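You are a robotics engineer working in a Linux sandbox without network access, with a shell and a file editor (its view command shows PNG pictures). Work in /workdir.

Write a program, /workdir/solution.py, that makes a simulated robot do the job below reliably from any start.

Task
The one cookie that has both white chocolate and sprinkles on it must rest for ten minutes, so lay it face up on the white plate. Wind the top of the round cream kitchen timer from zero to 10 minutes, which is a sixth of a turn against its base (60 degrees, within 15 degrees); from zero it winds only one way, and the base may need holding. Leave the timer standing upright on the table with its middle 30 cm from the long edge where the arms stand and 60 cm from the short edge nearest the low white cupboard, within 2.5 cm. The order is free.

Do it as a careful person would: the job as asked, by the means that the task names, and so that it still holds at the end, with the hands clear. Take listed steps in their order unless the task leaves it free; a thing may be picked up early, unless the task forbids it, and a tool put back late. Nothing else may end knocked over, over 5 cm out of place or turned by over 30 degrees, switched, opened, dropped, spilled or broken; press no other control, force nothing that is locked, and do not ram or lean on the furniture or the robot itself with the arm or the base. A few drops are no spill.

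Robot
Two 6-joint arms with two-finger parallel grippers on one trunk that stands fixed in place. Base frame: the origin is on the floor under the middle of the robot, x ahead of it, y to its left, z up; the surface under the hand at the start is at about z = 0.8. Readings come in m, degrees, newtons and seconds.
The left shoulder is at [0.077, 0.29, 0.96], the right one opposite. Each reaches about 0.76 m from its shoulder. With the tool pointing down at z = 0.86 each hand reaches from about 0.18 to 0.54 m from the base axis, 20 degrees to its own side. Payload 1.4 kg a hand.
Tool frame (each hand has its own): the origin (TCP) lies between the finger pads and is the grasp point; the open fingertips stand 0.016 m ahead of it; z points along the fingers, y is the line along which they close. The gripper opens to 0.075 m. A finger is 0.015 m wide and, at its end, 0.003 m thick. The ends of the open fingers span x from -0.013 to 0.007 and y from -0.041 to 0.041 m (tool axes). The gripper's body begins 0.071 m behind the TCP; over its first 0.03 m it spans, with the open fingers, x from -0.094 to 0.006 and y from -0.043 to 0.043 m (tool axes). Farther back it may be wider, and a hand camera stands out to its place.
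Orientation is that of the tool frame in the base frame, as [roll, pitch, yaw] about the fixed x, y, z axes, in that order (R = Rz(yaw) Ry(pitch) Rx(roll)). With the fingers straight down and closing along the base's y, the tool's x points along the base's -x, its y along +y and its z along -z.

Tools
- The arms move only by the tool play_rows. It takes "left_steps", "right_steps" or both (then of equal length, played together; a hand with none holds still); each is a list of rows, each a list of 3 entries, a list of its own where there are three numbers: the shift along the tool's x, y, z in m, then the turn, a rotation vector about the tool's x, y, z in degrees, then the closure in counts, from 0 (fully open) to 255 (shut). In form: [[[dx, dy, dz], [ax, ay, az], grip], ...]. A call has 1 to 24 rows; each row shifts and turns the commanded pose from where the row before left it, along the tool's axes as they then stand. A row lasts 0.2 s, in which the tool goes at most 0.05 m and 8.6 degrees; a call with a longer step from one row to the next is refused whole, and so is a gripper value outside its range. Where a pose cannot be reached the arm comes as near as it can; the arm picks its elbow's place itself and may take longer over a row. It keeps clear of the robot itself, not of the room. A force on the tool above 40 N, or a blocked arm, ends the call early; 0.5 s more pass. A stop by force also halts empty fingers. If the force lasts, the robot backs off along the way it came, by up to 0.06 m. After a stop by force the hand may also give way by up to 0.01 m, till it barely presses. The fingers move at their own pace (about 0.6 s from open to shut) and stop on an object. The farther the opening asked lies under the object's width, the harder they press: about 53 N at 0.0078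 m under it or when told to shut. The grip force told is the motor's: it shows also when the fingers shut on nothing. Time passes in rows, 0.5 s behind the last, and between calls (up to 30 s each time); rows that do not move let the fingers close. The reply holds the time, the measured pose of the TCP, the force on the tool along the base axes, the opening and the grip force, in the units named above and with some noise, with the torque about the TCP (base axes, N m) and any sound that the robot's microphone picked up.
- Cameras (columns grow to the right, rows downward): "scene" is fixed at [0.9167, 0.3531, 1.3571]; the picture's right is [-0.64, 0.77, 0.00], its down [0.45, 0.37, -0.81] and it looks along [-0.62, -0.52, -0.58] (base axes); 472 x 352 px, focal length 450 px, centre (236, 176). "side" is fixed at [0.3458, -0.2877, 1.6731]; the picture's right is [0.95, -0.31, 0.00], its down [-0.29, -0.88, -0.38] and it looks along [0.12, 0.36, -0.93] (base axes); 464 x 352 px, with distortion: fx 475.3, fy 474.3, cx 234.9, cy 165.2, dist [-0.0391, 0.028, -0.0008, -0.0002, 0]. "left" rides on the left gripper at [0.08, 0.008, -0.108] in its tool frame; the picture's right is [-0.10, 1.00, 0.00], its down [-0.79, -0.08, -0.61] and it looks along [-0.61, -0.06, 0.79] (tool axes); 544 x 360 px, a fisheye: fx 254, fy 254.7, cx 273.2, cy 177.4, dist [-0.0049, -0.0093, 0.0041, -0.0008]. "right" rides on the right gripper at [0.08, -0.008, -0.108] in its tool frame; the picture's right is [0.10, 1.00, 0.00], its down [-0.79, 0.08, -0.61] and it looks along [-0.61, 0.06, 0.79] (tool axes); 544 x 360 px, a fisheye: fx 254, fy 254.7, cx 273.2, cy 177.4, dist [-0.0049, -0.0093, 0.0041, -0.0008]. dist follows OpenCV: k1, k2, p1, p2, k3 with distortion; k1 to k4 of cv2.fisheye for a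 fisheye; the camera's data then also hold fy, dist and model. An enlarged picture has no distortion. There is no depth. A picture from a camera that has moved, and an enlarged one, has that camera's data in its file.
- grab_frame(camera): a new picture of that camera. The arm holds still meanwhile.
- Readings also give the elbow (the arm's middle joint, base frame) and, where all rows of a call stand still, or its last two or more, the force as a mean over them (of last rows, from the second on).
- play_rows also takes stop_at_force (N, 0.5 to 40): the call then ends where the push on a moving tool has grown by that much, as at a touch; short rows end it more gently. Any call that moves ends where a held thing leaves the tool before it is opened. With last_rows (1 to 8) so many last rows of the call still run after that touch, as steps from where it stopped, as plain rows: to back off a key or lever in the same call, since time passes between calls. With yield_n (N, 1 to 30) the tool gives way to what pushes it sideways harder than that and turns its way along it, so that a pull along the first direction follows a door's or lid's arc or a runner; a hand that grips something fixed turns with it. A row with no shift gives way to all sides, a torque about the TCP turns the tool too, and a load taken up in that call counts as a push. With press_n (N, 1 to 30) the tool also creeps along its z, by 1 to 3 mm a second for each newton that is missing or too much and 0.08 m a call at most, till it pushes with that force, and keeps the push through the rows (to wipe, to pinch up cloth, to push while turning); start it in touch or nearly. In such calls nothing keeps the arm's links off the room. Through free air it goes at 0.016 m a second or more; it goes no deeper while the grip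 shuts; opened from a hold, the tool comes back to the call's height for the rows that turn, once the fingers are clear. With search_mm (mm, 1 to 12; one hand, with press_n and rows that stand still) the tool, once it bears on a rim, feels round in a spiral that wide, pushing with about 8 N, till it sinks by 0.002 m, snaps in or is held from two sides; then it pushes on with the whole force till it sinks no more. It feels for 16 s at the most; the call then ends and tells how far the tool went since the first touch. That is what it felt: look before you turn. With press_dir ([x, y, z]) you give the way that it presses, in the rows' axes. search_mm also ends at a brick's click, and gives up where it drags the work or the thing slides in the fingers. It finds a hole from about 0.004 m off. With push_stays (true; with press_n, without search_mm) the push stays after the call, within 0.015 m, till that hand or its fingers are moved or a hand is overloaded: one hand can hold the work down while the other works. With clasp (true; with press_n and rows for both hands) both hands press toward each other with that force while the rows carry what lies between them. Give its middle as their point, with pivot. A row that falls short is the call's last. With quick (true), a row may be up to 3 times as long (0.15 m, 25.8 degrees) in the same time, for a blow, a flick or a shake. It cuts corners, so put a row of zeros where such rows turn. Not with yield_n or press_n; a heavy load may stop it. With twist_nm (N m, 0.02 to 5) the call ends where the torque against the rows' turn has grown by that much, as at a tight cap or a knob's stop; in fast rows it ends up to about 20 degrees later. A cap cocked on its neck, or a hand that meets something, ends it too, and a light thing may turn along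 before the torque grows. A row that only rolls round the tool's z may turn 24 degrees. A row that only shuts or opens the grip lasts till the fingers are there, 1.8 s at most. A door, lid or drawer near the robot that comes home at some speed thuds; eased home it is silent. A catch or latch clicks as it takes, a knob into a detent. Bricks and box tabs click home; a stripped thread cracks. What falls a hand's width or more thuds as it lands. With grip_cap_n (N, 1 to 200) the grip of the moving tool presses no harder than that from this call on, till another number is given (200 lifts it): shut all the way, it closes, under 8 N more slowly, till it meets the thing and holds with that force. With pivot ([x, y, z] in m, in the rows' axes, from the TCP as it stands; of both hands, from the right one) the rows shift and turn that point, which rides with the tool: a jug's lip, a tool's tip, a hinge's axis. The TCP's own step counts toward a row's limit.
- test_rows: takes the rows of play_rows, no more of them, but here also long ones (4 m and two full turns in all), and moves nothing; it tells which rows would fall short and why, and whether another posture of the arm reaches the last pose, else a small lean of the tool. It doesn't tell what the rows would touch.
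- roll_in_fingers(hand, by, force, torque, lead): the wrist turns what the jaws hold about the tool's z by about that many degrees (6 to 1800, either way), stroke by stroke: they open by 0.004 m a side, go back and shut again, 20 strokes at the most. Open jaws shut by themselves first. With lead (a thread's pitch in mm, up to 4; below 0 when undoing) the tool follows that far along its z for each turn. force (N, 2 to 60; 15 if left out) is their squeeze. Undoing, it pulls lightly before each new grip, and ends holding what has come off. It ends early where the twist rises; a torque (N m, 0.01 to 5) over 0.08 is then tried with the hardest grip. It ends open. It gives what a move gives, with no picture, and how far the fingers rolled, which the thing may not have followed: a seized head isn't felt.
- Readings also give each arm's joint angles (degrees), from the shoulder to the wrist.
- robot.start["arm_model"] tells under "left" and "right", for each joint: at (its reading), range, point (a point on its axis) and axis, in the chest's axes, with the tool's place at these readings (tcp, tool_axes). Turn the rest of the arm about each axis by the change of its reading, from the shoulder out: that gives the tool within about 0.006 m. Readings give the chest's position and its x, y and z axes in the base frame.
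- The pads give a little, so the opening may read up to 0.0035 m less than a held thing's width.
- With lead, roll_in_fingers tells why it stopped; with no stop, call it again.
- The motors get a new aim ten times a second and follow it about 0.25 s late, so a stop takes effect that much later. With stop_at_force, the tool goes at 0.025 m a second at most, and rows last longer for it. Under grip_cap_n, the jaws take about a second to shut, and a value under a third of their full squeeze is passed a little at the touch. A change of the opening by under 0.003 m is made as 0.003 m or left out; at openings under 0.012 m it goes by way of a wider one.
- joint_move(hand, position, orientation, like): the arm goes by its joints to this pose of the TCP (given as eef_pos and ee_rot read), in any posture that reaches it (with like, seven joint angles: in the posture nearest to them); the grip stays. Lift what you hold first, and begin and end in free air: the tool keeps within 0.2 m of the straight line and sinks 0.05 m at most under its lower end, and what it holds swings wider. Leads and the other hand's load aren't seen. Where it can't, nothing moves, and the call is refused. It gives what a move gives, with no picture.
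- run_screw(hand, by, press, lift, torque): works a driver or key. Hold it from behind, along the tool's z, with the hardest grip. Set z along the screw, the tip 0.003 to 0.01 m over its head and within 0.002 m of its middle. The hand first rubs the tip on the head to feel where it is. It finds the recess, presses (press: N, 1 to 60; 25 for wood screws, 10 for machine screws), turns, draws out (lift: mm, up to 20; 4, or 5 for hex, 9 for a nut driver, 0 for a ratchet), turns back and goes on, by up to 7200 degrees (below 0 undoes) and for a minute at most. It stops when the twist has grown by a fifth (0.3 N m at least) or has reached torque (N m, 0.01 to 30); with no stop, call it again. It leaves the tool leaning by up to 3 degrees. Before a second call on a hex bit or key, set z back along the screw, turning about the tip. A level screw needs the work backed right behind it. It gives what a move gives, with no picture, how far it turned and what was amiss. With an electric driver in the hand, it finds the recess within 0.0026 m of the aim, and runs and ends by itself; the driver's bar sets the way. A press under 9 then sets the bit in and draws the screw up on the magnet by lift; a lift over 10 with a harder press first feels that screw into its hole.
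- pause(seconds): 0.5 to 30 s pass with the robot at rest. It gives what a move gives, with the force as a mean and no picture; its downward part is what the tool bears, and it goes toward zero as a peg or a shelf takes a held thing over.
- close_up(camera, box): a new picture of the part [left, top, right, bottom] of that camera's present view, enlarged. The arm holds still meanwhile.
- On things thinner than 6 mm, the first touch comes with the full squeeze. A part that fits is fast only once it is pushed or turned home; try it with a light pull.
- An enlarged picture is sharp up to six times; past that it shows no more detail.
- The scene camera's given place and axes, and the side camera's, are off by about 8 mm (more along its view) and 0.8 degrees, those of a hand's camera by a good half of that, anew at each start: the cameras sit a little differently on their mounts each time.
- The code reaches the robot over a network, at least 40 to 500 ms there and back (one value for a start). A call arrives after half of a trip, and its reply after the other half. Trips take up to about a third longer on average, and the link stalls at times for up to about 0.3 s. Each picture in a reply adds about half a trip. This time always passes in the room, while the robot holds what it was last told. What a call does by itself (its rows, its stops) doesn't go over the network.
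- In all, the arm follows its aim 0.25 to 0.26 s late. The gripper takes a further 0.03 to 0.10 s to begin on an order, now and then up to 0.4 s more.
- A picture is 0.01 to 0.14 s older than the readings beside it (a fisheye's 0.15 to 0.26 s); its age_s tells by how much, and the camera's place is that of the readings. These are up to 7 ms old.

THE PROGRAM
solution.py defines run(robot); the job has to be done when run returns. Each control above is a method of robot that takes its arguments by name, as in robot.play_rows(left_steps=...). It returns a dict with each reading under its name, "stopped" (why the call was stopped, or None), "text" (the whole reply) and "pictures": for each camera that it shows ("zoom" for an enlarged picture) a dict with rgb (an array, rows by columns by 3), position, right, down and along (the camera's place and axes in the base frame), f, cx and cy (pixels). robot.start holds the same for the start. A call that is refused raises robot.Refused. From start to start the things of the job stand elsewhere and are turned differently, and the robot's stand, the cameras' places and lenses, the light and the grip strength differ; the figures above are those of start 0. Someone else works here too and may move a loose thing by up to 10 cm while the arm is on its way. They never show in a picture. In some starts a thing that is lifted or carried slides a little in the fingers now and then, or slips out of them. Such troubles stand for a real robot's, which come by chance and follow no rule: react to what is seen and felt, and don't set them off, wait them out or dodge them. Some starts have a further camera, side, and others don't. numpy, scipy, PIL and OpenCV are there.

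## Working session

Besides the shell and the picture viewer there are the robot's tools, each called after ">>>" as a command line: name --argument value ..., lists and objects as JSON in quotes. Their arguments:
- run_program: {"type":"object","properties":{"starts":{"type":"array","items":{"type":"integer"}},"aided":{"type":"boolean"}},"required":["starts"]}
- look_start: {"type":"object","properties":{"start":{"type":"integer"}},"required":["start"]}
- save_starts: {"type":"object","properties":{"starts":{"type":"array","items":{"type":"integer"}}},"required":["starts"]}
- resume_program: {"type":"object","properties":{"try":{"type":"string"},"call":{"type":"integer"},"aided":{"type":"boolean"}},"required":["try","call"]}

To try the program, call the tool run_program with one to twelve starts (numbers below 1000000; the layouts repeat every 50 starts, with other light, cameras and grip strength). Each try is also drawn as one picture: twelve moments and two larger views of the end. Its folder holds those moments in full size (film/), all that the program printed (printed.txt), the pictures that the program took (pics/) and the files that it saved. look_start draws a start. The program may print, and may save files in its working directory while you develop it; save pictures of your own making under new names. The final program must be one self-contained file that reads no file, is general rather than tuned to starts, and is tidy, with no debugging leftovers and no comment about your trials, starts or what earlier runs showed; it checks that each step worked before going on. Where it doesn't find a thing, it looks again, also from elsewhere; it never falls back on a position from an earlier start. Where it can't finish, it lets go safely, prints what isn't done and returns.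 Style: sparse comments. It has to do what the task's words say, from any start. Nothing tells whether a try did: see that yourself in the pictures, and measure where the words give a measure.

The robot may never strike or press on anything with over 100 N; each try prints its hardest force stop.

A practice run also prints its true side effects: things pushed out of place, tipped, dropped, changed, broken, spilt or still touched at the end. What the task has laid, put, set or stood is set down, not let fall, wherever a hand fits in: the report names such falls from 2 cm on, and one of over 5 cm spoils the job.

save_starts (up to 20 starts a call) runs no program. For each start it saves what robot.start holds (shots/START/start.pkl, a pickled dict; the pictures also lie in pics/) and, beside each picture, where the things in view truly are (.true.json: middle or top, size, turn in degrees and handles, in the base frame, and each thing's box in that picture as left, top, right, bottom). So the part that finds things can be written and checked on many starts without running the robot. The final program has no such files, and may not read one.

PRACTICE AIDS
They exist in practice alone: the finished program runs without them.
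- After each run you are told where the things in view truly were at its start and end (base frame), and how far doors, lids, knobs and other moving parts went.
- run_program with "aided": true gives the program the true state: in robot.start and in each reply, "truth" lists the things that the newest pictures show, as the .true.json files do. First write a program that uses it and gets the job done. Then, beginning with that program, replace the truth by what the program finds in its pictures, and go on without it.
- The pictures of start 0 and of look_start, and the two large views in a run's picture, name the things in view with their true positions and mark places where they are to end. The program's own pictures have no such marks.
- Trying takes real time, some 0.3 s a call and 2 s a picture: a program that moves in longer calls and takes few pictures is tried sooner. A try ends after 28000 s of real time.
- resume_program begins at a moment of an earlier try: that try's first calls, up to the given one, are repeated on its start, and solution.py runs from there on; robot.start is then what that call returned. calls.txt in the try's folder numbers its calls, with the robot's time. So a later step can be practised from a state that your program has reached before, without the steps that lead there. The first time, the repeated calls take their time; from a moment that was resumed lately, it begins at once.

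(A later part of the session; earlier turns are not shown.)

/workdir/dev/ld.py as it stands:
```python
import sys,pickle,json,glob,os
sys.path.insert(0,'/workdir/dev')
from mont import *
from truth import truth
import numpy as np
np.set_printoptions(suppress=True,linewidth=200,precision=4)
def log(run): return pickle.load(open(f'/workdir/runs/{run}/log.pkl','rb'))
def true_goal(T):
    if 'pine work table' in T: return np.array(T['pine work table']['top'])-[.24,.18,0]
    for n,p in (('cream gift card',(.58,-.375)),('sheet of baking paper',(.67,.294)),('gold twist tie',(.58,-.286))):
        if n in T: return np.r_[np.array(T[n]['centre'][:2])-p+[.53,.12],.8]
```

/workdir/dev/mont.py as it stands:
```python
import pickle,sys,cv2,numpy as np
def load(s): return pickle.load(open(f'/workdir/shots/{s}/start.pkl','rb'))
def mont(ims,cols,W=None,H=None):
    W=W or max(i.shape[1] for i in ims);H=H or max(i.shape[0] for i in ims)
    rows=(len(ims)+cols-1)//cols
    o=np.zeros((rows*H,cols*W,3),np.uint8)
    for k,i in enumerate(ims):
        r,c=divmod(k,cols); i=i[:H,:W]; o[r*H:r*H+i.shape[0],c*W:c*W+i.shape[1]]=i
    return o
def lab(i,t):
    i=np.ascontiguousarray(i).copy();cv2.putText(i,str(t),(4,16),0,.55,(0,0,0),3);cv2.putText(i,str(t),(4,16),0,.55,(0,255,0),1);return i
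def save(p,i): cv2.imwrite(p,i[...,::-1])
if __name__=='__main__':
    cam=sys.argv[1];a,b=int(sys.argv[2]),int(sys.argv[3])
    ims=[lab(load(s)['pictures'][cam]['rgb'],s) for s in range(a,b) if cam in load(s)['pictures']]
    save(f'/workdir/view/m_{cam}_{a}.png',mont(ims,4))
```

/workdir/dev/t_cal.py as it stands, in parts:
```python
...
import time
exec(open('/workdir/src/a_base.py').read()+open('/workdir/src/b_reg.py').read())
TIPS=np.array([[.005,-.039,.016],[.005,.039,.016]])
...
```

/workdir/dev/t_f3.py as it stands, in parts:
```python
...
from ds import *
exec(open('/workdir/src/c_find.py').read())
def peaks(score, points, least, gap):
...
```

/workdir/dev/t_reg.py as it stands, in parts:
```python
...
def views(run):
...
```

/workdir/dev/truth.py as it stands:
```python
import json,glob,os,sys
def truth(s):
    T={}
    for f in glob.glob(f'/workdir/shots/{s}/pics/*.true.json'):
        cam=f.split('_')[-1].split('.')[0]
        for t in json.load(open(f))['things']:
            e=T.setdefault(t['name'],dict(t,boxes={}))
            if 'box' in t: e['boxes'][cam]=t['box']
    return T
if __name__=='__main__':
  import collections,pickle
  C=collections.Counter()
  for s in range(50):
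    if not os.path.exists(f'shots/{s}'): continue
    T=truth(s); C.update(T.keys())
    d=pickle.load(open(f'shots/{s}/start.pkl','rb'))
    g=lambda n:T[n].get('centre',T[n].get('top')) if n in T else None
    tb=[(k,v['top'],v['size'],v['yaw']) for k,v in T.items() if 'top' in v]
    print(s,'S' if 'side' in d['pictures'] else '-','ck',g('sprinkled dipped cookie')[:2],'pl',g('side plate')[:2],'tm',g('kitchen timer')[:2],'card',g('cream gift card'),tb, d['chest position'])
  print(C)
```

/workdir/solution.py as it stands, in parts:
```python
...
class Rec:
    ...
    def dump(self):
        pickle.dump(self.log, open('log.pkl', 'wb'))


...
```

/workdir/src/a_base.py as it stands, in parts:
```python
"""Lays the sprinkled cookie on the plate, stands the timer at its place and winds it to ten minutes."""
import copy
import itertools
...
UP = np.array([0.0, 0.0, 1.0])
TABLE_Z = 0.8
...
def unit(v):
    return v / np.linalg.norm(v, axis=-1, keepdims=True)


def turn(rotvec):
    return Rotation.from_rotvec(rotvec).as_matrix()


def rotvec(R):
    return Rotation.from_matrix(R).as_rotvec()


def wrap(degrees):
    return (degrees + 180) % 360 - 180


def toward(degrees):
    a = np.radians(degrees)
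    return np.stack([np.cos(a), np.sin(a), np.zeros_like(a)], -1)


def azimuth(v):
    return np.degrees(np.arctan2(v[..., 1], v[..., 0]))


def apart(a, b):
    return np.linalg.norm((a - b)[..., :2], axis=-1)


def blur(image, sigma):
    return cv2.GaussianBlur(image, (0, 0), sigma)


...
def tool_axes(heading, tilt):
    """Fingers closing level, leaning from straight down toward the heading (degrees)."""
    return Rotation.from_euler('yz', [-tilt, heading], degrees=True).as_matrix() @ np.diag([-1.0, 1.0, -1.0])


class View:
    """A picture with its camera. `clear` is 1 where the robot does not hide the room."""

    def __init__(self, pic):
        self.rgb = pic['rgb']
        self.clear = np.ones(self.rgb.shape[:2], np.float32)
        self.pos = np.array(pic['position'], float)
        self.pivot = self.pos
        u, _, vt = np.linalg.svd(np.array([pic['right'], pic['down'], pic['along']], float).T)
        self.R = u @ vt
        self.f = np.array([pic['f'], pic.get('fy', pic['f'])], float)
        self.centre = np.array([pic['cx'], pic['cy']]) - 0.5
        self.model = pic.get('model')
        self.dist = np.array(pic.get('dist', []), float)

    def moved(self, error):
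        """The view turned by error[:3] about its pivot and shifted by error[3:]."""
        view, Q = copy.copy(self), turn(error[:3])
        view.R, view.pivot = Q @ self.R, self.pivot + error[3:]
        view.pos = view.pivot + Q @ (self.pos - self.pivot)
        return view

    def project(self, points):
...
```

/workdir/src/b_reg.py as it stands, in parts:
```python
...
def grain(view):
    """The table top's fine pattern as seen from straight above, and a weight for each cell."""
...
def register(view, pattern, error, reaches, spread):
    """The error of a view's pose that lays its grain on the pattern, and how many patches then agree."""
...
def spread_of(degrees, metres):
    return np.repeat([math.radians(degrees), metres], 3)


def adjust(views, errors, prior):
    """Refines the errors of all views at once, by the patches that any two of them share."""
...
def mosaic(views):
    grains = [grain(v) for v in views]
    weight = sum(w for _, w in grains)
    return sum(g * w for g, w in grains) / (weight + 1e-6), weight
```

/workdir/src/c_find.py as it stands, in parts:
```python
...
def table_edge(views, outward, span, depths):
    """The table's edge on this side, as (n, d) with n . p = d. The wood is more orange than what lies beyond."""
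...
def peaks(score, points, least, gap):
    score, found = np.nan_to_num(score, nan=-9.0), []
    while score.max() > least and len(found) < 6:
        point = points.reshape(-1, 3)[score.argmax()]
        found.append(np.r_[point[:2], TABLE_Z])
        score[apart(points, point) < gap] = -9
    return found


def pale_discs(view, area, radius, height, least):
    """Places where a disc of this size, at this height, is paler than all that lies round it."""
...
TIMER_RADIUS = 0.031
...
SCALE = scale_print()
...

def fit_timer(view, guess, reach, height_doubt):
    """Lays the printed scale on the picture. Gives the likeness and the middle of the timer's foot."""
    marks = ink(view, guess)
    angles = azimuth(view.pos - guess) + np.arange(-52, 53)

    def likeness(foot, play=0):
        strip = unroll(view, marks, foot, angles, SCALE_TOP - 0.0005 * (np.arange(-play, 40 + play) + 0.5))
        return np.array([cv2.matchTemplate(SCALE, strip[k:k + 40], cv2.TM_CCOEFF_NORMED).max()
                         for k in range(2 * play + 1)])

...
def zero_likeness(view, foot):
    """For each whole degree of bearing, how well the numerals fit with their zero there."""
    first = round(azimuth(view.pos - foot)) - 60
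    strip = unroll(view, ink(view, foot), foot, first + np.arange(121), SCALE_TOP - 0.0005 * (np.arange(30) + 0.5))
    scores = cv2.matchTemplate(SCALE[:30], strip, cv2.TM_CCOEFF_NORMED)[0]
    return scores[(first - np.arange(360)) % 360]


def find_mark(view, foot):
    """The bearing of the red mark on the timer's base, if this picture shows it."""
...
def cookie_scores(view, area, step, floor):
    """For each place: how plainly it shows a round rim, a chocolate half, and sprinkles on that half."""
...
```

```bash
cd /workdir; python - <<'E'
s=open('src/a_base.py').read()
s=s.replace('''    def __init__(self, pic):
        self.rgb = pic['rgb']
''','''    def __init__(self, pic, camera):
        self.camera, self.rgb = camera, pic['rgb']
''').replace("        self.R = u @ vt\n","        self.R = self.given_R = u @ vt\n")
open('src/a_base.py','w').write(s)
s=open('src/c_find.py').read()
s=s.replace("len(found) < 6","len(found) < 10")
s=s.replace('''        return np.array([cv2.matchTemplate(SCALE, strip[k:k + 40], cv2.TM_CCOEFF_NORMED).max()
                         for k in range(2 * play + 1)])''','''        return np.array([slide(SCALE, strip[k:k + 40]).max() for k in range(2 * play + 1)])''')
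s=s.replace('''    scores = cv2.matchTemplate(SCALE[:30], strip, cv2.TM_CCOEFF_NORMED)[0]
    return scores[(first - np.arange(360)) % 360]''','''    return slide(SCALE[:30], strip)[(first - np.arange(360)) % 360]''')
s=s.replace('''def fit_timer(''','''def slide(scale, strip):
    return cv2.matchTemplate(scale, strip, cv2.TM_CCOEFF_NORMED)[0] * (strip.std() > 0.01)


def fit_timer(''')
open('src/c_find.py','w').write(s)
E
cat > src/d_arm.py <<'E'


class Unfinished(Exception):
    """The job cannot go on."""


class Setback(Exception):
    """A step went wrong, and can be tried again after a new look."""


FINGERTIPS = np.array([[0.005, -0.039, 0.016], [0.005, 0.039, 0.016]])

# The open hand as balls: x, y, z in the tool's frame and the radius, in mm.
HAND = np.array([(x, side * y, z, r) for side in (-1, 1) for x, y, z, r in (
    (-1, 39, 10, 7), (-6, 42, -4, 10), (-12, 48, -20, 15), (-15, 55, -48, 20), (-45, 52, -48, 22), (-80, 40, -68, 22),
    (-45, 15, -100, 45))] + [(-45, 0, -155, 35), (-110, 0, -180, 45), (40, 0, -110, 22), (85, 0, -126, 20)]) / 1000


def clearance(pos, R, things):
    """The least gap between the open hand and these upright cylinders: (foot, radius, height)."""
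    balls = pos + HAND[:, :3] @ R.T
    gaps = [np.hypot((apart(balls, foot) - radius).clip(0), (balls[:, 2] - TABLE_Z - height).clip(0)) - HAND[:, 3]
            for foot, radius, height in things]
    return np.min(gaps, initial=1.0)


class Arm:
    """Moves in true poses: the read ones, corrected by joint offsets that are learnt from the hand's pictures."""

    def __init__(self, robot, side):
        self.robot, self.side, self.sign = robot, side, 1 if side == 'left' else -1
        model, chest = robot.start['arm_model'][side], np.array(robot.start['chest position'])
        points, axes = chest + model['point'], np.array(model['axis'])
        self.limits = np.array(model['range'])[[1, 3, 4, 5, 6]]
        self.foot, self.shoulder_out = np.r_[points[0, :2], points[1, 2]], apart(points[1], points[0])
        upper, fore = points[3] - points[1], points[4] - points[3]
        self.upper, self.fore = np.linalg.norm(upper), np.linalg.norm(fore)
        self.crook = model['at'][3] - math.degrees(math.acos(unit(upper) @ unit(fore)))
        wrist = points[6] + axes[6] * ((points[5] - points[6]) @ axes[6])
        self.link = np.linalg.norm(wrist - points[4])
        self.wrist = np.array(model['tool_axes']) @ (wrist - chest - model['tcp'])
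        self.grip, self.mount, self.clear = 0, np.zeros(3), None
        self.samples, self.offsets, self.rest = [], np.zeros(6), np.zeros(6)
        self.read(robot.start)

    def read(self, reply):
        self.read_pos = np.array(reply[self.side + '_eef_pos'])
        self.read_R = Rotation.from_euler('xyz', reply[self.side + '_ee_rot'], degrees=True).as_matrix()
        self.opening = reply[self.side + '_opening']

    def posture(self, pos, R):
        """The degrees left to the nearest joint limit at this pose, and how each joint would turn and shift it."""
        wrist = pos + R @ self.wrist
        out = toward(azimuth(wrist - self.foot))
        across, z = np.cross(UP, out), R[:, 2]
        pitch = math.atan2(-z[2], z @ out)
        shoulder = self.foot + out * self.shoulder_out
        knuckle = wrist - self.link * (math.cos(pitch) * out - math.sin(pitch) * UP)
        span = knuckle - shoulder
        cosine = (span @ span - self.upper ** 2 - self.fore ** 2) / (2 * self.upper * self.fore)
        bend = math.acos(np.clip(cosine, -1, 1))
        lean = math.atan2(span @ out, span[2]) - math.atan2(self.fore * math.sin(bend),
                                                            self.upper + self.fore * math.cos(bend))
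        elbow = shoulder + self.upper * (math.sin(lean) * out + math.cos(lean) * UP)
        swivel = -math.sin(pitch) * out - math.cos(pitch) * UP
        roll = math.atan2(R[:, 0] @ np.cross(z, swivel), R[:, 0] @ swivel)
        angles = np.degrees([lean, bend, pitch - lean - bend, math.asin(z @ across), roll])
        angles += [0, self.crook, 90 - self.crook, 90, 0]
        room = min(*(angles - self.limits[:, 0]), *(self.limits[:, 1] - angles), math.degrees(bend) - 10)
        axes = np.array([UP, across, across, across, swivel, z])
        levers = pos - np.array([self.foot, shoulder, elbow, knuckle, wrist, wrist])
        return room, np.hstack([axes, np.cross(axes, levers)]).T

    def room(self, pos, R):
        return self.posture(pos, R)[0]

    def levers(self):
        return self.posture(self.read_pos, self.read_R)[1]

    def learn(self, levers, error):
        self.samples.append((levers, error))
        self.offsets, rests = fit_offsets(self.samples)
        self.rest = rests[-1]

    def error(self):
        return self.levers() @ self.offsets + self.rest

    def pose(self):
        error = self.error()
        return self.read_pos + error[3:], turn(error[:3]) @ self.read_R

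    def play(self, rows, **options):
        for first in range(0, len(rows), 24):
            reply = self.robot.play_rows(**{self.side + '_steps': rows[first:first + 24]}, **options)
            self.read(reply)
            if reply['stopped']:
                raise Setback(f'the {self.side} arm was stopped: {reply["stopped"]}')

    def move(self, pos, R, step=0.04, spin=7.0):
        """Adds the way from the present pose to the command, so a push that the hand exerts is kept."""
        error = self.posture(pos, R)[1] @ self.offsets + self.rest
        shift, twist = pos - error[3:] - self.read_pos, rotvec(self.read_R.T @ turn(-error[:3]) @ R)
        n = math.ceil(max(3, np.linalg.norm(shift) / step, math.degrees(np.linalg.norm(twist)) / spin))
        self.play([[(shift / n @ self.read_R @ turn(twist * k / n)).tolist(), np.degrees(twist / n).tolist(), self.grip]
                   for k in range(n)])

    def settle(self, pos, R, within=0.002, **pace):
        """Moves there and makes up for what friction in the joints has held back."""
        for _ in range(4):
            now, now_R = self.pose()
            if np.linalg.norm(pos - now) < within and np.linalg.norm(rotvec(R @ now_R.T)) < within / 0.08:
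                break
            self.move(pos, R, **pace)

    def shift(self, by, step=0.01):
        pos, R = self.pose()
        self.move(pos + by, R, step)

    def bear_down(self, lag):
        """Lowers the hand till what is under it holds it this far above its command. Gives how far it does."""
        held = 0.0
        for _ in range(8):
            before = self.pose()[0][2]
            self.shift(-0.008 * UP, 0.003)
            sunk = before - self.pose()[0][2]
            held = 0.0 if sunk > 0.006 else held + 0.008 - sunk
            if held > lag:
                return held
        raise Setback(f'the {self.side} hand felt nothing under it')

    def close(self, force):
        self.grip = 255
        self.play([[[0, 0, 0], [0, 0, 0], self.grip]] * 4, grip_cap_n=force)

    def open(self):
        self.grip = 0
        self.play([[[0, 0, 0], [0, 0, 0], self.grip]] * 2)

    def park(self):
        """Goes up and back, out of the scene camera's way."""
        home = np.array([0.21, 0.38 * self.sign, 0.97])
        pos, R = self.pose()
        if pos[2] < TABLE_Z + 0.09:
            self.move(np.r_[pos[:2] - 0.03 * R[:2, 2], TABLE_Z + 0.11], R, 0.02)
        if np.linalg.norm(pos - home) > 0.04:
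            self.move(home, tool_axes(0, 0))

    def picture(self):
        view = View(self.robot.grab_frame(camera=self.side)['pictures'][self.side], self.side)
        view.pivot, view.tool, view.levers = self.read_pos, self.read_R, self.levers()
        return view if self.clear is None else self.mounted(view)

    def mounted(self, view):
        view.pos, view.clear = view.pos + view.tool @ self.mount, self.clear
        return view

    def find_mount(self, views):
        """Finds how the camera sits on the hand from the fingertips, which are dark in all its pictures."""
        view = views[0]
        red = np.max([v.rgb[..., 0] for v in views], 0)
        dark = (red < 0.6 * np.percentile(red[:len(red) // 2], 60)).astype(np.uint8)
        self.clear = cv2.erode(1 - dark, np.ones((7, 7))).astype(np.float32)
        tips = view.pivot + FINGERTIPS @ view.tool.T
        middle, level = view.project(tips).mean(0).astype(int)
        parts = cv2.connectedComponents(dark[level - 60:level + 100])[1]
        seen = []
        for left in (middle - 120, middle):
            part = parts[:, left:left + 120]
            rows, columns = np.nonzero(part == np.bincount(part[110:].ravel(), minlength=2)[1:].argmax() + 1)
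            if len(rows):
                seen.append([left + columns[rows <= rows.min() + 1].mean(), level - 60.5 + rows.min()])
        if len(seen) == 2:
            fit = least_squares(lambda m: np.r_[(view.project(tips - view.tool @ m) - seen).ravel(), m * 50],
                                np.zeros(3), x_scale=0.001)
            if fit.cost < 8:
                self.mount = fit.x


def fit_offsets(samples):
    """The joint offsets that best explain these errors of the tool's pose, and what they leave of each."""
    weight = 1 / spread_of(0.3, 0.002)
    rows = np.vstack([levers * weight[:, None] for levers, _ in samples] + [np.eye(6) / math.radians(3)])
    wanted = np.concatenate([error * weight for _, error in samples] + [np.zeros(6)])
    offsets = np.linalg.lstsq(rows, wanted, rcond=None)[0]
    return offsets, np.array([error - levers @ offsets for levers, error in samples])
E
cat > dev/t_reach.py <<'E'
import sys; sys.path.insert(0,'/workdir/dev')
from ld import *
exec(''.join(open('/workdir/src/'+f).read() for f in ('a_base.py','b_reg.py','c_find.py','d_arm.py')))
class R: start=load(0)
A={s:Arm(R,s) for s in('left','right')}
if __name__=='__main__':
  for s,ys,z in (('left',(-.1,0,.1,.2),.858),('right',(-.3,-.2,-.1,0,.1),.815)):
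    a=A[s]
    for x in (.25,.3,.4,.5,.6,.7,.75,.8):
        row=[]
        for y in ys:
            p=np.array([x,y,z]); h=azimuth(p-a.foot)
            ok=[t for t in range(0,71,5) if a.room(p,tool_axes(h,t))>8]
            row.append('%2d-%2d'%(ok[0],ok[-1]) if ok else '  -  ')
        print(s,x,row)
  a=A['left']
  for g in ([.48,.12],[.58,.12],[.48,.22],[.58,.22]):
    for t in (15,25,35,45,55):
        ok=[h for h in range(-180,180,5) if a.room(np.r_[g,.858],tool_axes(h,t))>8]
        ok2=[h for h in range(-180,180,5) if a.room(np.r_[g,.9]-toward(h)*.06,tool_axes(h,t))>8]
        print(g,t,(ok[0],ok[-1]) if ok else None,(ok2[0],ok2[-1]) if ok2 else None,end=' | ')
    print()
E
python dev/t_reach.py
```

```text
left 0.25 [' 0-70', ' 0-70', ' 0-50', ' 0-40']
left 0.3 [' 5-70', ' 0-70', ' 0-60', ' 0-50']
left 0.4 ['15-70', ' 0-70', ' 0-70', ' 0-70']
left 0.5 ['30-70', '20-70', ' 5-70', ' 0-70']
left 0.6 ['50-70', '40-70', '30-70', '20-70']
left 0.7 ['  -  ', '60-70', '50-70', '45-70']
left 0.75 ['  -  ', '  -  ', '65-70', '60-70']
left 0.8 ['  -  ', '  -  ', '  -  ', '  -  ']
right 0.25 [' 0-30', ' 0-35', ' 0-45', ' 0-65', ' 0-70']
right 0.3 [' 0-35', ' 0-40', ' 0-55', ' 0-70', ' 0-70']
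right 0.4 [' 0-65', ' 0-65', ' 0-70', ' 0-70', '15-70']
right 0.5 [' 0-70', ' 0-70', ' 5-70', '15-70', '30-70']
right 0.6 ['15-70', '20-70', '25-70', '35-70', '50-70']
right 0.7 ['40-70', '45-70', '50-70', '60-70', '  -  ']
right 0.75 ['55-70', '55-70', '65-70', '  -  ', '  -  ']
right 0.8 ['70-70', '  -  ', '  -  ', '  -  ', '  -  ']
[0.48, 0.12] 15 (-130, 85) (-110, 65) | [0.48, 0.12] 25 (-125, 80) (-105, 60) | [0.48, 0.12] 35 (-120, 70) (-105, 55) | [0.48, 0.12] 45 (-110, 65) (-100, 55) | [0.48, 0.12] 55 (-110, 60) (-95, 50) | 
[0.58, 0.12] 15 None (-60, 20) | [0.58, 0.12] 25 (-65, 30) (-75, 35) | [0.58, 0.12] 35 (-80, 45) (-80, 45) | [0.58, 0.12] 45 (-90, 50) (-85, 45) | [0.58, 0.12] 55 (-90, 50) (-85, 45) | 
[0.48, 0.22] 15 (-120, 95) (-110, 90) | [0.48, 0.22] 25 (-115, 90) (-100, 80) | [0.48, 0.22] 35 (-105, 85) (-95, 75) | [0.48, 0.22] 45 (-100, 80) (-90, 70) | [0.48, 0.22] 55 (-95, 75) (-85, 65) | 
[0.58, 0.22] 15 (-40, 25) (-65, 50) | [0.58, 0.22] 25 (-80, 60) (-75, 55) | [0.58, 0.22] 35 (-85, 65) (-75, 60) | [0.58, 0.22] 45 (-85, 70) (-80, 60) | [0.58, 0.22] 55 (-85, 70) (-80, 60) | 
```

```bash
cd /workdir; python - <<'E'
s=open('src/d_arm.py').read()
s=s.replace("(85, 0, -126, 20)]","(85, 0, -126, 16)]")
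s=s.replace('''    """The least gap between the open hand and these upright cylinders: (foot, radius, height)."""''','''    """The least gap from the open hand to these cylinders (foot, radius, height), or from its camera to the table."""''')
s=s.replace("return np.min(gaps, initial=1.0)","return np.min(gaps, initial=balls[-1, 2] - TABLE_Z - HAND[-1, 3])")
a=s.index("    def bear_down"); b=s.index("    def close")
s=s[:a]+'''    def glide(self, pos, R):
        """Moves in short legs, each of which makes up for the sag of the last."""
        start, start_R = self.pose()
        twist = rotvec(R @ start_R.T)
        legs = math.ceil(max(apart(pos, start) / 0.06, np.linalg.norm(twist) / 0.6, 1))
        for part in np.arange(1, legs + 1) / legs:
            self.move(start + (pos - start) * part, turn(twist * part) @ start_R, 0.015, 6)

    def touch_down(self, pos, R):
        """Lowers the hand till it is borne, which should be about at this pose, and takes the push off again."""
        held = 0.0
        for _ in range(12):
            before = self.pose()[0][2]
            self.move(np.r_[pos[:2], before - 0.007], R, 0.003)
            height = self.pose()[0][2]
            held = 0.0 if before - height > 0.005 else held + 0.007 - (before - height)
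            if held > (0.008 if height < pos[2] + 0.004 else 0.022):
                return self.shift(UP * held)
        raise Setback(f'the {self.side} hand felt nothing under it')

'''+s[b:]
open('src/d_arm.py','w').write(s)
E
cat > src/e_job.py <<'E'


TIMER_HEIGHT, DIAL_GRIP = 0.062, 0.043
PLATE_RADIUS, PLATE_HEIGHT, PLATE_FLOOR = 0.085, 0.02, 0.005
COOKIE_RADIUS, COOKIE_HEIGHT = 0.027, 0.01
HOVER_Z = TABLE_Z + 0.085
FROM_LONG_EDGE, FROM_SHORT_EDGE = 0.30, 0.60
WINDING = 64  # a little over a sixth of a turn, as the timer starts to run down at once

# The left hand's places for looking at the table: position, heading, tilt. The right hand's mirror them.
LOOKOUTS = (((0.36, 0.10, 0.98), -40, 3), ((0.48, 0.16, 0.99), -10, 15), ((0.37, 0.31, 0.98), 35, 3))


def stance(spot, heading, tilt):
    """The pose in which the fingers' lowest corners are level with this spot and the pads straddle it."""
    sine, cosine = math.sin(math.radians(tilt)), math.cos(math.radians(tilt))
    return (spot + UP * (0.016 * cosine + 0.005 * sine) - toward(heading) * (0.002 + 0.008 * sine),
            tool_axes(heading, tilt))


def hover(spot, heading, tilt):
    return stance(np.r_[spot[:2], HOVER_Z] - toward(heading) * (0.015 + 0.0008 * tilt), heading, tilt)


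def awkwardness(arm, spot, heading, tilt, things):
    """The cost of coming down on a spot this way; infinite if the arm can't, or would touch something."""
    (low, R), (high, _) = stance(spot, heading, tilt), hover(spot, heading, tilt)
    room = min(arm.room(low, R), arm.room(high, R))
    if room < 2:
        return math.inf
    gap = min(clearance(low + (high - low) * part, R, things) for part in (0, 0.3, 0.6))
    if gap < 0.002:
        return math.inf
    return ((max(20 - room, 0) / 8) ** 2 + (max(0.025 - gap, 0) / 0.007) ** 2 + ((tilt - 20) / 40) ** 2
            + (wrap(heading - azimuth(spot - arm.foot)) / 70) ** 2)


def grasps(arm, spot, tilt, things, slack):
    """The usable ways onto a spot, or up to `slack` short of it, as (cost, spot, heading)."""
    found = []
    for heading in azimuth(spot - arm.foot) + np.arange(-90, 91, 10):
        for short in np.linspace(0, slack, 3) if slack else [0]:
            place = spot - toward(heading) * short
            found.append((awkwardness(arm, place, heading, tilt, things) + (short / 0.008) ** 2, place, heading))
    return [way for way in found if way[0] < math.inf]


def distance_to_line(point, a, b):
    part = np.clip((point - a)[:2] @ (b - a)[:2] / (apart(a, b) ** 2 + 1e-9), 0, 1)
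    return apart(point, a + (b - a) * part)


def around(point, reach):
    return point[0] - reach, point[0] + reach, point[1] - reach, point[1] + reach


class Job:
    def __init__(self, robot):
        self.robot = robot
        self.left, self.right = self.arms = Arm(robot, 'left'), Arm(robot, 'right')
        self.scene_error = np.zeros(6)
        self.pattern = self.area = self.goal = None
        self.timer = self.plate = self.cookie = None
        self.zero, self.reading = 0, None

    # Looking

    def scene(self):
        view = View(self.robot.grab_frame(camera='scene')['pictures']['scene'], 'scene')
        red = blur(view.rgb[..., 0].astype(np.float32), 1)
        view.clear = cv2.erode((red > 0.35 * np.percentile(red, 75)).astype(np.float32), np.ones((5, 5)))
        return view.moved(self.scene_error)

    def look(self, arm):
        """A picture from the hand, which also corrects the arm's pose where it shows enough of the table."""
        view = arm.picture()
        change, agree = register(view.moved(arm.error()), self.pattern, np.zeros(6), (12, 5), spread_of(1, 0.004))
        if agree >= 20:
            arm.learn(view.levers, arm.error() + change)
        return view.moved(arm.error())

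    def close_up(self, view, point, radius):
        """An enlarged picture of what lies round this point, or None if it is not in view."""
        middle, size = view.project(point), np.array(view.rgb.shape[1::-1])
        if (middle < 0).any() or (middle >= size).any():
            return None
        half = max(view.f[0] * radius / np.linalg.norm(point - view.pos), 20)
        box = np.r_[(middle - half).clip(0), np.minimum(middle + half, size)].astype(int).tolist()
        zoom = View(self.robot.close_up(camera=view.camera, box=box)['pictures']['zoom'], view.camera)
        zoom.pos, zoom.R = view.pos, view.R @ view.given_R.T @ zoom.R
        return zoom

    def lookouts(self, arm):
        for pos, heading, tilt in LOOKOUTS:
            arm.move(np.array(pos) * [1, arm.sign, 1], tool_axes(heading * arm.sign, tilt))
            yield
        arm.park()

    def survey(self):
        """Ties the pictures of both hands and the scene camera together, and measures from the table's edges."""
        views = []
        for arm in self.arms:
            shots = [arm.picture() for _ in self.lookouts(arm)]
            arm.find_mount(shots)
            views += [arm.mounted(view) for view in shots]
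        scene = self.scene()
        pattern, errors = grain(scene), []
        own = [[k for k, view in enumerate(views) if view.camera == arm.side] for arm in self.arms]
        for mine in own:
            trials = [(*register(views[k], pattern, np.r_[UP * yaw, 0, 0, 0], (26,), spread_of(4, 0.006)), k)
                      for k in mine[:2] for yaw in np.radians([-7, -3.5, 0, 3.5, 7])]
            error, _, best = max(trials, key=lambda trial: trial[1])
            offsets = fit_offsets([(views[best].levers, np.r_[error[:3], 0, 0, 0])])[0]
            errors += [register(views[k], pattern, views[k].levers @ offsets, (16,), spread_of(4, 0.006))[0]
                       for k in mine]

        def prior(x):
            rests = [fit_offsets([(views[k].levers, x[k]) for k in mine])[1] / spread_of(0.3, 0.002) for mine in own]
            return np.r_[np.ravel(rests), x[:-1, 3:].ravel() / 0.005, x[-1] / spread_of(0.8, 0.008)]

        errors = adjust(views + [scene], errors + [np.zeros(6)], prior)
        for arm, mine in zip(self.arms, own):
            for k in mine:
                arm.learn(views[k].levers, errors[k])
        views = [view.moved(error) for view, error in zip(views + [scene], errors)]
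        self.scene_error, self.pattern = errors[-1], mosaic(views)
        near = table_edge(views, 180, (-0.35, 0.35), (-0.42, -0.11))
        right = table_edge(views, -90, (0.32, 0.75), (0.25, 0.62))
        if not near or not right:
            raise Setback('the edges of the table were not found')
        normals, depths = np.array([near[0][:2], right[0][:2]]), np.array([near[1], right[1]])
        self.goal = np.r_[np.linalg.solve(normals, depths - [FROM_LONG_EDGE, FROM_SHORT_EDGE]), TABLE_Z]
        x, y = np.linalg.solve(normals, depths)
        self.area = x, x + 0.68, y, y + 0.88

    def sight_timer(self, view, guess, reach=0.014):
        """The timer's foot and its enlarged picture, if it stands about there."""
        zoom = self.close_up(view, guess + UP * 0.035, 0.042 + reach)
        if zoom:
            likeness, foot = fit_timer(zoom, guess, reach, 0.002 if view.camera == 'scene' else 0.008)
            if likeness > 0.55:
                return foot, zoom
        return None

    def find_timer(self, view):
        guesses = pale_discs(view, self.area, 0.029, 0.055, 0.04)
        if self.timer is not None:
            guesses = [self.timer] + sorted(guesses, key=lambda guess: apart(guess, self.timer) > 0.13)
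        for guess in guesses:
            seen = self.sight_timer(view, guess)
            if seen:
                foot, zoom = seen
                self.zero = zero_likeness(zoom, foot).argmax()
                return np.r_[foot[:2], TABLE_Z]
        return None

    def find_plate(self, view):
        found = pale_discs(view, self.area, PLATE_RADIUS, PLATE_HEIGHT, 0.28)
        return found[0] if found else None

    def floor(self, point):
        """The height of what a thing at this point lies on."""
        if self.plate is None or apart(point, self.plate) > PLATE_RADIUS + 0.01:
            return TABLE_Z
        return TABLE_Z + np.interp(apart(point, self.plate), [0.035, PLATE_RADIUS], [PLATE_FLOOR, 0.016])

    def sight_cookie(self, view, guess, least):
        """How plainly this place shows the cookie with chocolate and sprinkles, and where its middle is."""
        floor = self.floor(guess)
        zoom = self.close_up(view, np.r_[guess[:2], floor], 0.06)
        if zoom:
            points, rim, topping = cookie_scores(zoom, around(guess, 0.06), 0.001, floor)
            topping = cv2.dilate(topping, np.ones((9, 9)))
            rim = np.where((topping > least) & (apart(points, guess) < 0.025), np.nan_to_num(rim), 0)
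            if rim.max() > 0.18:
                return topping.flat[rim.argmax()], np.r_[points.reshape(-1, 3)[rim.argmax(), :2], floor]
        return None

    def find_cookie(self, view):
        points, rim, topping = cookie_scores(view, self.area, 0.002, TABLE_Z + 0.002)
        seen = [self.sight_cookie(view, guess, 0.25) for guess in peaks(np.minimum(rim * 0.7, topping), points, 0.08, 0.03)[:3]]
        return max(filter(None, seen), key=lambda s: s[0], default=(0, None))[1]

    def views(self):
        yield self.scene()
        for arm in self.arms:
            for _ in self.lookouts(arm):
                yield self.look(arm)

    def find_things(self):
        """Looks with the scene camera and, for what that doesn't show, with the hands."""
        missing = {'plate': self.find_plate, 'timer': self.find_timer, 'cookie': self.find_cookie}
        for view in self.views():
            for name, find in list(missing.items()):
                place = find(view)
                if place is not None:
                    setattr(self, name, place)
                    del missing[name]
            if not missing:
                break
        for arm in self.arms:
            arm.park()
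        if missing:
            raise Setback('not found: ' + ', '.join(missing))

    # Handling

    def obstacles(self, *names):
        sizes = {'timer': (TIMER_RADIUS, TIMER_HEIGHT), 'plate': (PLATE_RADIUS, PLATE_HEIGHT),
                 'cookie': (COOKIE_RADIUS, COOKIE_HEIGHT)}
        return [(getattr(self, name), *sizes[name]) for name in names]

    def plan(self, start, end, things, slack, turn_cost, end_things=None):
        """The easiest way to take a thing at start and put it at end, leaning the same all along."""
        best = (math.inf,)
        for arm, tilt in itertools.product(self.arms, range(10, 67, 4)):
            puts = grasps(arm, end, tilt, things if end_things is None else end_things, slack[1])
            for take, put in itertools.product(grasps(arm, start, tilt, things, slack[0]) if puts else (), puts):
                cost = take[0] + put[0] + turn_cost(put[2] - take[2])
                if cost < best[0]:
                    best = cost, arm, tilt, take[1:], put[1:]
        return best[1:]

    def take_timer(self, arm, heading, tilt, short=0.0):
        """Closes in on the dial by sight and grips it. Gives the timer's foot as the hand sees it."""
        foot = self.timer
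        arm.move(*hover(foot, heading, tilt))
        for back in (0.035, short, short):
            seen = self.sight_timer(self.look(arm), foot)
            if not seen or apart(seen[0], foot) > 0.025:
                raise Setback('the timer is no longer where it was')
            foot = seen[0]
            arm.settle(*stance(foot + UP * DIAL_GRIP - toward(heading) * back, heading, tilt),
                       within=0.0025 if back == short else 0.004, step=0.012)
        arm.close(45)
        if abs(arm.opening - 0.06) > 0.006:
            raise Setback('the fingers did not close on the dial')
        return foot

    def release(self, arm):
        arm.open()
        pos, R = arm.pose()
        arm.move(np.r_[pos[:2] - 0.03 * R[:2, 2], HOVER_Z + 0.02], R, 0.015)

    def carry_timer(self, mark=None):
        """Stands the timer at its place, turning its mark toward the left arm as far as that comes easily."""
        mark = self.zero + (self.reading or 0) if mark is None else mark
        facing = azimuth(self.left.foot - self.goal)
        plan = self.plan(self.timer + UP * DIAL_GRIP, self.goal + UP * DIAL_GRIP, self.obstacles('plate', 'cookie'),
                         (0.016, 0), lambda by: (max(abs(wrap(mark + by - facing)) - 40, 0) / 40) ** 2 + (by / 150) ** 2)
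        if not plan:
            raise Unfinished('the timer is out of reach')
        arm, tilt, (spot, heading), (_, put_heading) = plan
        short = apart(spot, self.timer)
        over_plate = distance_to_line(self.plate, self.timer, self.goal) < PLATE_RADIUS + TIMER_RADIUS
        lift = UP * (0.034 if over_plate else 0.02)
        self.take_timer(arm, heading, tilt, short)
        self.reading = None
        pos, R = arm.pose()
        arm.settle(pos + lift, R, within=0.005, step=0.007)
        pos, R = stance(self.goal + UP * DIAL_GRIP - toward(put_heading) * short, put_heading, tilt)
        arm.glide(pos + lift, R)
        self.timer = self.goal
        arm.touch_down(pos, R)
        self.release(arm)

    def lay_cookie(self):
        beside = ['timer'] if self.cookie[2] > TABLE_Z else ['timer', 'plate']
        plan = self.plan(self.cookie, self.plate + UP * PLATE_FLOOR, self.obstacles(*beside), (0, 0.02),
                         lambda by: (by / 100) ** 2, self.obstacles('timer'))
        if not plan:
            raise Unfinished('no hand can bring the cookie to the plate')
        arm, tilt, (cookie, heading), (target, put_heading) = plan
        arm.move(*hover(cookie, heading, tilt))
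        for height in (0.02, 0.004):
            seen = self.sight_cookie(self.look(arm), cookie, 0.12)
            if not seen or apart(seen[1], cookie) > 0.012:
                raise Setback('the cookie is no longer where it was')
            cookie = seen[1]
            arm.settle(*stance(cookie + UP * height, heading, tilt), within=0.003, step=0.012)
        arm.touch_down(*stance(cookie, heading, tilt))
        arm.close(5)
        if abs(arm.opening - 0.05) > 0.008:
            raise Setback('the fingers did not close on the cookie')
        high = TABLE_Z + PLATE_HEIGHT + 0.014
        pos, R = arm.pose()
        arm.settle(pos + UP * (high - cookie[2]), R, within=0.005, step=0.007)
        arm.glide(*stance(np.r_[target[:2], high], put_heading, tilt))
        arm.touch_down(*stance(target, put_heading, tilt))
        self.release(arm)

    def read_dial(self):
        """How far the dial is wound, seen from a side that shows the mark on the base; None if no side does."""
        arm, things = self.left, self.obstacles('plate', 'cookie')
        ways = [(heading, tilt) for heading in range(-120, 121, 10) for tilt in (30, 40, 50)
                if arm.room(*hover(self.timer, heading, tilt)) > 10]
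        mark = self.zero + (self.reading or 0)
        while ways:
            heading, tilt = min(ways, key=lambda way: max(abs(wrap(way[0] + 180 - mark)), 20) + way[1] / 10
                                + abs(wrap(way[0] - azimuth(self.timer - arm.foot))) / 10)
            ways = [way for way in ways if abs(way[0] - heading) > 45]
            arm.glide(*hover(self.timer, heading, tilt))
            seen = self.sight_timer(self.look(arm), self.timer)
            if not seen or apart(seen[0], self.goal) > 0.018:
                raise Setback('the timer is not at its place')
            foot, zoom = seen
            mark_seen = find_mark(zoom, foot)
            if mark_seen is not None:
                readings = np.arange(-8, 112)
                zeros = (round(mark_seen) - readings) % 360
                best = zero_likeness(zoom, foot)[zeros].argmax()
                self.zero = zeros[best]
                return readings[best]
        return None

    def twist_dial(self, by):
        """Turns the dial clockwise. The hand presses down meanwhile, so that the table holds the base."""
        arm, things = self.left, self.obstacles('plate', 'cookie')
        spot = self.timer + UP * DIAL_GRIP
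        cost, heading, tilt = min((sum(awkwardness(arm, spot, heading - part * by, tilt, things) for part in (0, 0.5, 1)),
                                   heading, tilt) for heading in range(-90, 91, 10) for tilt in range(10, 60, 4))
        if cost == math.inf:
            raise Unfinished('there is no room to wind the timer')
        arm.glide(*hover(self.timer, heading, tilt))
        foot = self.take_timer(arm, heading, tilt)
        start = arm.pose()
        arm.shift(-UP * 0.028)
        for _ in range(4):
            pos, R = arm.pose()
            rest = by + math.degrees(rotvec(R @ start[1].T)[2])
            if abs(rest) < 1.5:
                break
            Q = turn(-UP * math.radians(rest))
            arm.move(foot + Q @ (pos - foot), Q @ R, spin=4)
        arm.shift(UP * (0.028 - start[0][2] + arm.pose()[0][2]))
        self.release(arm)

    def wind(self):
        for _ in range(4):
            self.reading = self.read_dial()
            if self.reading is None:
                return self.carry_timer(azimuth(self.goal - self.left.foot))
            if abs(self.reading - WINDING) <= 6:
                return
            self.twist_dial(WINDING - self.reading)
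            self.zero, self.reading = self.zero - (WINDING - self.reading), WINDING
        self.reading = None

    def let_go(self):
        """Sets down what a hand still holds, opens it and takes it away."""
        for arm in self.arms:
            if arm.grip:
                if arm.opening > 0.02:
                    with contextlib.suppress(Setback):
                        arm.touch_down(*arm.pose())
                self.release(arm)
            arm.park()

    def undone(self):
        """What is left to do, by the last look."""
        wound = self.reading is not None and abs(self.reading - WINDING) <= 6
        placed = self.timer is not None and apart(self.timer, self.goal) < (0.018 if wound else 0.012)
        laid = self.cookie is not None and self.plate is not None and apart(self.cookie, self.plate) < 0.04
        return [step for step, done in (('stand the timer at its place', placed), ('lay the cookie on the plate', laid),
                                        ('wind the timer', wound)) if not done]

    def work(self):
        for _ in range(14):
            try:
                self.let_go()
                if self.goal is None:
                    self.survey()
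                self.find_things()
                steps = self.undone()
                if not steps:
                    return
                if steps[0].startswith('stand') and apart(self.cookie, self.goal) > 0.08:
                    self.carry_timer()
                elif any(step.startswith('lay') for step in steps):
                    self.lay_cookie()
                else:
                    self.wind()
            except Setback as setback:
                print(f'Looking again: {setback}.')
        raise Unfinished('too many setbacks')


def run(robot):
    job = Job(robot)
    try:
        job.work()
        print('Done.')
    except (Unfinished, robot.Refused) as reason:
        job.let_go()
        print(f'Stopped: {reason}. Not done: {", ".join(job.undone())}.')
E
sed -i 's/^import copy/import contextlib\nimport copy/' src/a_base.py
cat > dev/trace.py <<'E'


import pickle, time, functools, traceback
LOG, LINES = [], []
class Rec:
    def __init__(self, robot):
        self._r = robot; self.start = robot.start; self.Refused = robot.Refused; self.t = 0; LOG.append(('start', {}, robot.start))
    def __getattr__(self, name):
        f = getattr(self._r, name)
        def g(**kw):
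            r = f(**kw); LOG.append((name, kw, r)); CLOCK[0] = r.get('time_s', CLOCK[0])
            return r
        return g
CLOCK = [0]; DEPTH = [0]; VIEWS = {}
def _s(x):
    if isinstance(x, View): return 'V%d' % _keep(x)
    if isinstance(x, Arm): return x.side
    if isinstance(x, np.ndarray) and x.shape == (3, 3): return 'R(h%.1f t%.1f r%.1f)' % (azimuth(x[:, 1]) - 90, math.degrees(math.acos(-x[2, 2])), math.degrees(math.asin(x[2, 1])))
    if isinstance(x, np.ndarray): return str((x * 1000).round(1).tolist()) if x.size < 7 else 'arr'
    if isinstance(x, (float, np.floating)): return '%.3f' % x
    if isinstance(x, (list, tuple)): return '(' + ' '.join(_s(y) for y in x[:6]) + ')'
    return 'f' if callable(x) else str(x)
def _keep(v):
    VIEWS.setdefault(id(v), (len(VIEWS), v)); return VIEWS[id(v)][0]
def _trace(owner, name, post=None):
    f = owner[name] if isinstance(owner, dict) else getattr(owner, name)
    @functools.wraps(f)
    def g(*a, **k):
        at = len(LINES); LINES.append('%3d %5.1f %s%s(%s)' % (len(LOG), CLOCK[0], '  ' * DEPTH[0], name, ', '.join(_s(x) for x in a if not isinstance(x, Job)))); DEPTH[0] += 1
        try:
            r = f(*a, **k); LINES[at] += ('' if r is None else ' -> ' + _s(r)) + (' ' + post(*a) if post else ''); return r
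        except Exception as e:
            LINES[at] += ' !! %r' % e; raise
        finally: DEPTH[0] -= 1
    if isinstance(owner, dict): owner[name] = g
    else: setattr(owner, name, g)
_pose = lambda a, *_: '@ %s o%.1f f%s' % (_s(a.pose()), a.opening * 1000, LOG[-1][2].get(a.side + '_wrist_force'))
for _n in ('move', 'close', 'open'): _trace(Arm, _n, _pose)
for _n in ('settle', 'glide', 'touch_down', 'park'): _trace(Arm, _n)
_trace(Arm, 'find_mount', lambda a, v: _s(a.mount))
_trace(Job, 'survey', lambda j: 'goal %s offs %s' % (_s(j.goal), [np.degrees(a.offsets).round(1).tolist() for a in j.arms]))
_trace(Job, 'look', lambda j, a: 'err ' + _s(a.error()[3:]) + ' rest ' + _s(a.rest[3:]) + ' n%d' % len(a.samples))
for _n in ('sight_timer', 'find_timer', 'find_plate', 'sight_cookie', 'find_cookie', 'find_things', 'plan', 'take_timer', 'carry_timer', 'lay_cookie', 'read_dial', 'twist_dial', 'wind'): _trace(Job, _n)
for _n in ('fit_timer', 'find_mark'): _trace(globals(), _n)
_run = run
def run(robot):
    try: _run(Rec(robot))
    finally:
        open('trace.txt', 'w').write('\n'.join(LINES) + '\n')
        pickle.dump(LOG, open('log.pkl', 'wb')); pickle.dump({k: v.__dict__ for k, v in VIEWS.values()}, open('views.pkl', 'wb'))
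E
cat > dev/mk.sh <<'E'
cd /workdir; cat src/a_base.py src/b_reg.py src/c_find.py src/d_arm.py src/e_job.py > solution.py
[ "$1" = final ] || cat dev/trace.py >> solution.py
for f in "$@"; do [ -f "dev/$f.py" ] && cat "dev/$f.py" >> solution.py; done
python -c "import ast;ast.parse(open('/workdir/solution.py').read())"
E
sh dev/mk.sh; python -c "exec(open('solution.py').read())"
```

```text
(no output)
```

>>> run_program --starts '[0]'

```text
start 0: the program ran to its end; ended at 442 s after 282 calls; force stops 0; side effects: dipped cookie broken; picture: runs/013_start0/film.png
truly, at the start (base frame, m): sprinkled dipped cookie middle [0.39, -0.184, 0.804], turned -176.0 degrees; side plate middle [0.529, -0.103, 0.81], turned -87.0 degrees; dial middle [0.641, 0.067, 0.848], turned to 0.0 degrees (shut 0.0, open 355.0); kitchen timer middle [0.641, 0.067, 0.817], turned 165.0 degrees; pine work table top [0.77, 0.3, 0.8], turned -90.0 degrees; bent silver twist tie middle [0.427, -0.337, 0.801]; gold twist tie middle [0.58, -0.286, 0.801]; pink twist tie middle [0.58, -0.307, 0.801]; small steel spoon middle [0.656, 0.174, 0.805], turned -102.0 degrees; small glass bowl of sprinkles middle [0.613, 0.327, 0.815], turned -90.0 degrees; cream gift card middle [0.58, -0.375, 0.8], turned -4.0 degrees; near right dipped cookie middle [0.665, 0.26, 0.804], turned -90.0 degrees; sheet of baking paper middle [0.67, 0.294, 0.8], its own corners [[0.527, 0.373, 0.8], [0.528, 0.214, 0.8], [0.813, 0.215, 0.8], [0.812, 0.374, 0.8]], 100% lying open
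truly, at the end (base frame, m): sprinkled dipped cookie middle [7.65, -1.701, -59.996], turned -175.0 degrees; side plate middle [0.529, -0.103, 0.81], turned -87.0 degrees; dial middle [0.537, 0.107, 0.848], turned to 0.0 degrees (shut 0.0, open 355.0); kitchen timer middle [0.537, 0.107, 0.817], turned -162.0 degrees; pine work table top [0.77, 0.3, 0.8], turned -90.0 degrees; bent silver twist tie middle [0.427, -0.337, 0.801]; cream gift card middle [0.58, -0.375, 0.8], turned -4.0 degrees; pink twist tie middle [0.58, -0.307, 0.801]; gold twist tie middle [0.58, -0.286, 0.801]; pen middle [0.6, -0.45, 0.805], turned -2.0 degrees; stirring spoon middle [0.525, 0.63, 0.807], turned -82.0 degrees; small glass bowl of sprinkles middle [0.613, 0.327, 0.815], turned -90.0 degrees
truly, parts that move: dial turns from 0 (shut) to 355 (open) degrees: 0 at the start, 0 to 0.1 on the way, 0 at the end
Looking again: the timer is no longer where it was.
Looking again: the fingers did not close on the cookie.
Looking again: the right arm was stopped: stopped in row 4 (right hand): the held thing left the tool; the commanded pose is now the measured one.
Looking again: the fingers did not close on the cookie.
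Looking again: the fingers did not close on the cookie.
Looking again: the fingers did not close on the cookie.
Looking again: the fingers did not close on the cookie.
Looking again: the fingers did not close on the cookie.
Looking again: the fingers did not close on the cookie.
Looking again: the fingers did not close on the cookie.
Looking again: the fingers did not close on the cookie.
Stopped: no hand can bring the cookie to the plate. Not done: lay the cookie on the plate, wind the timer.
```

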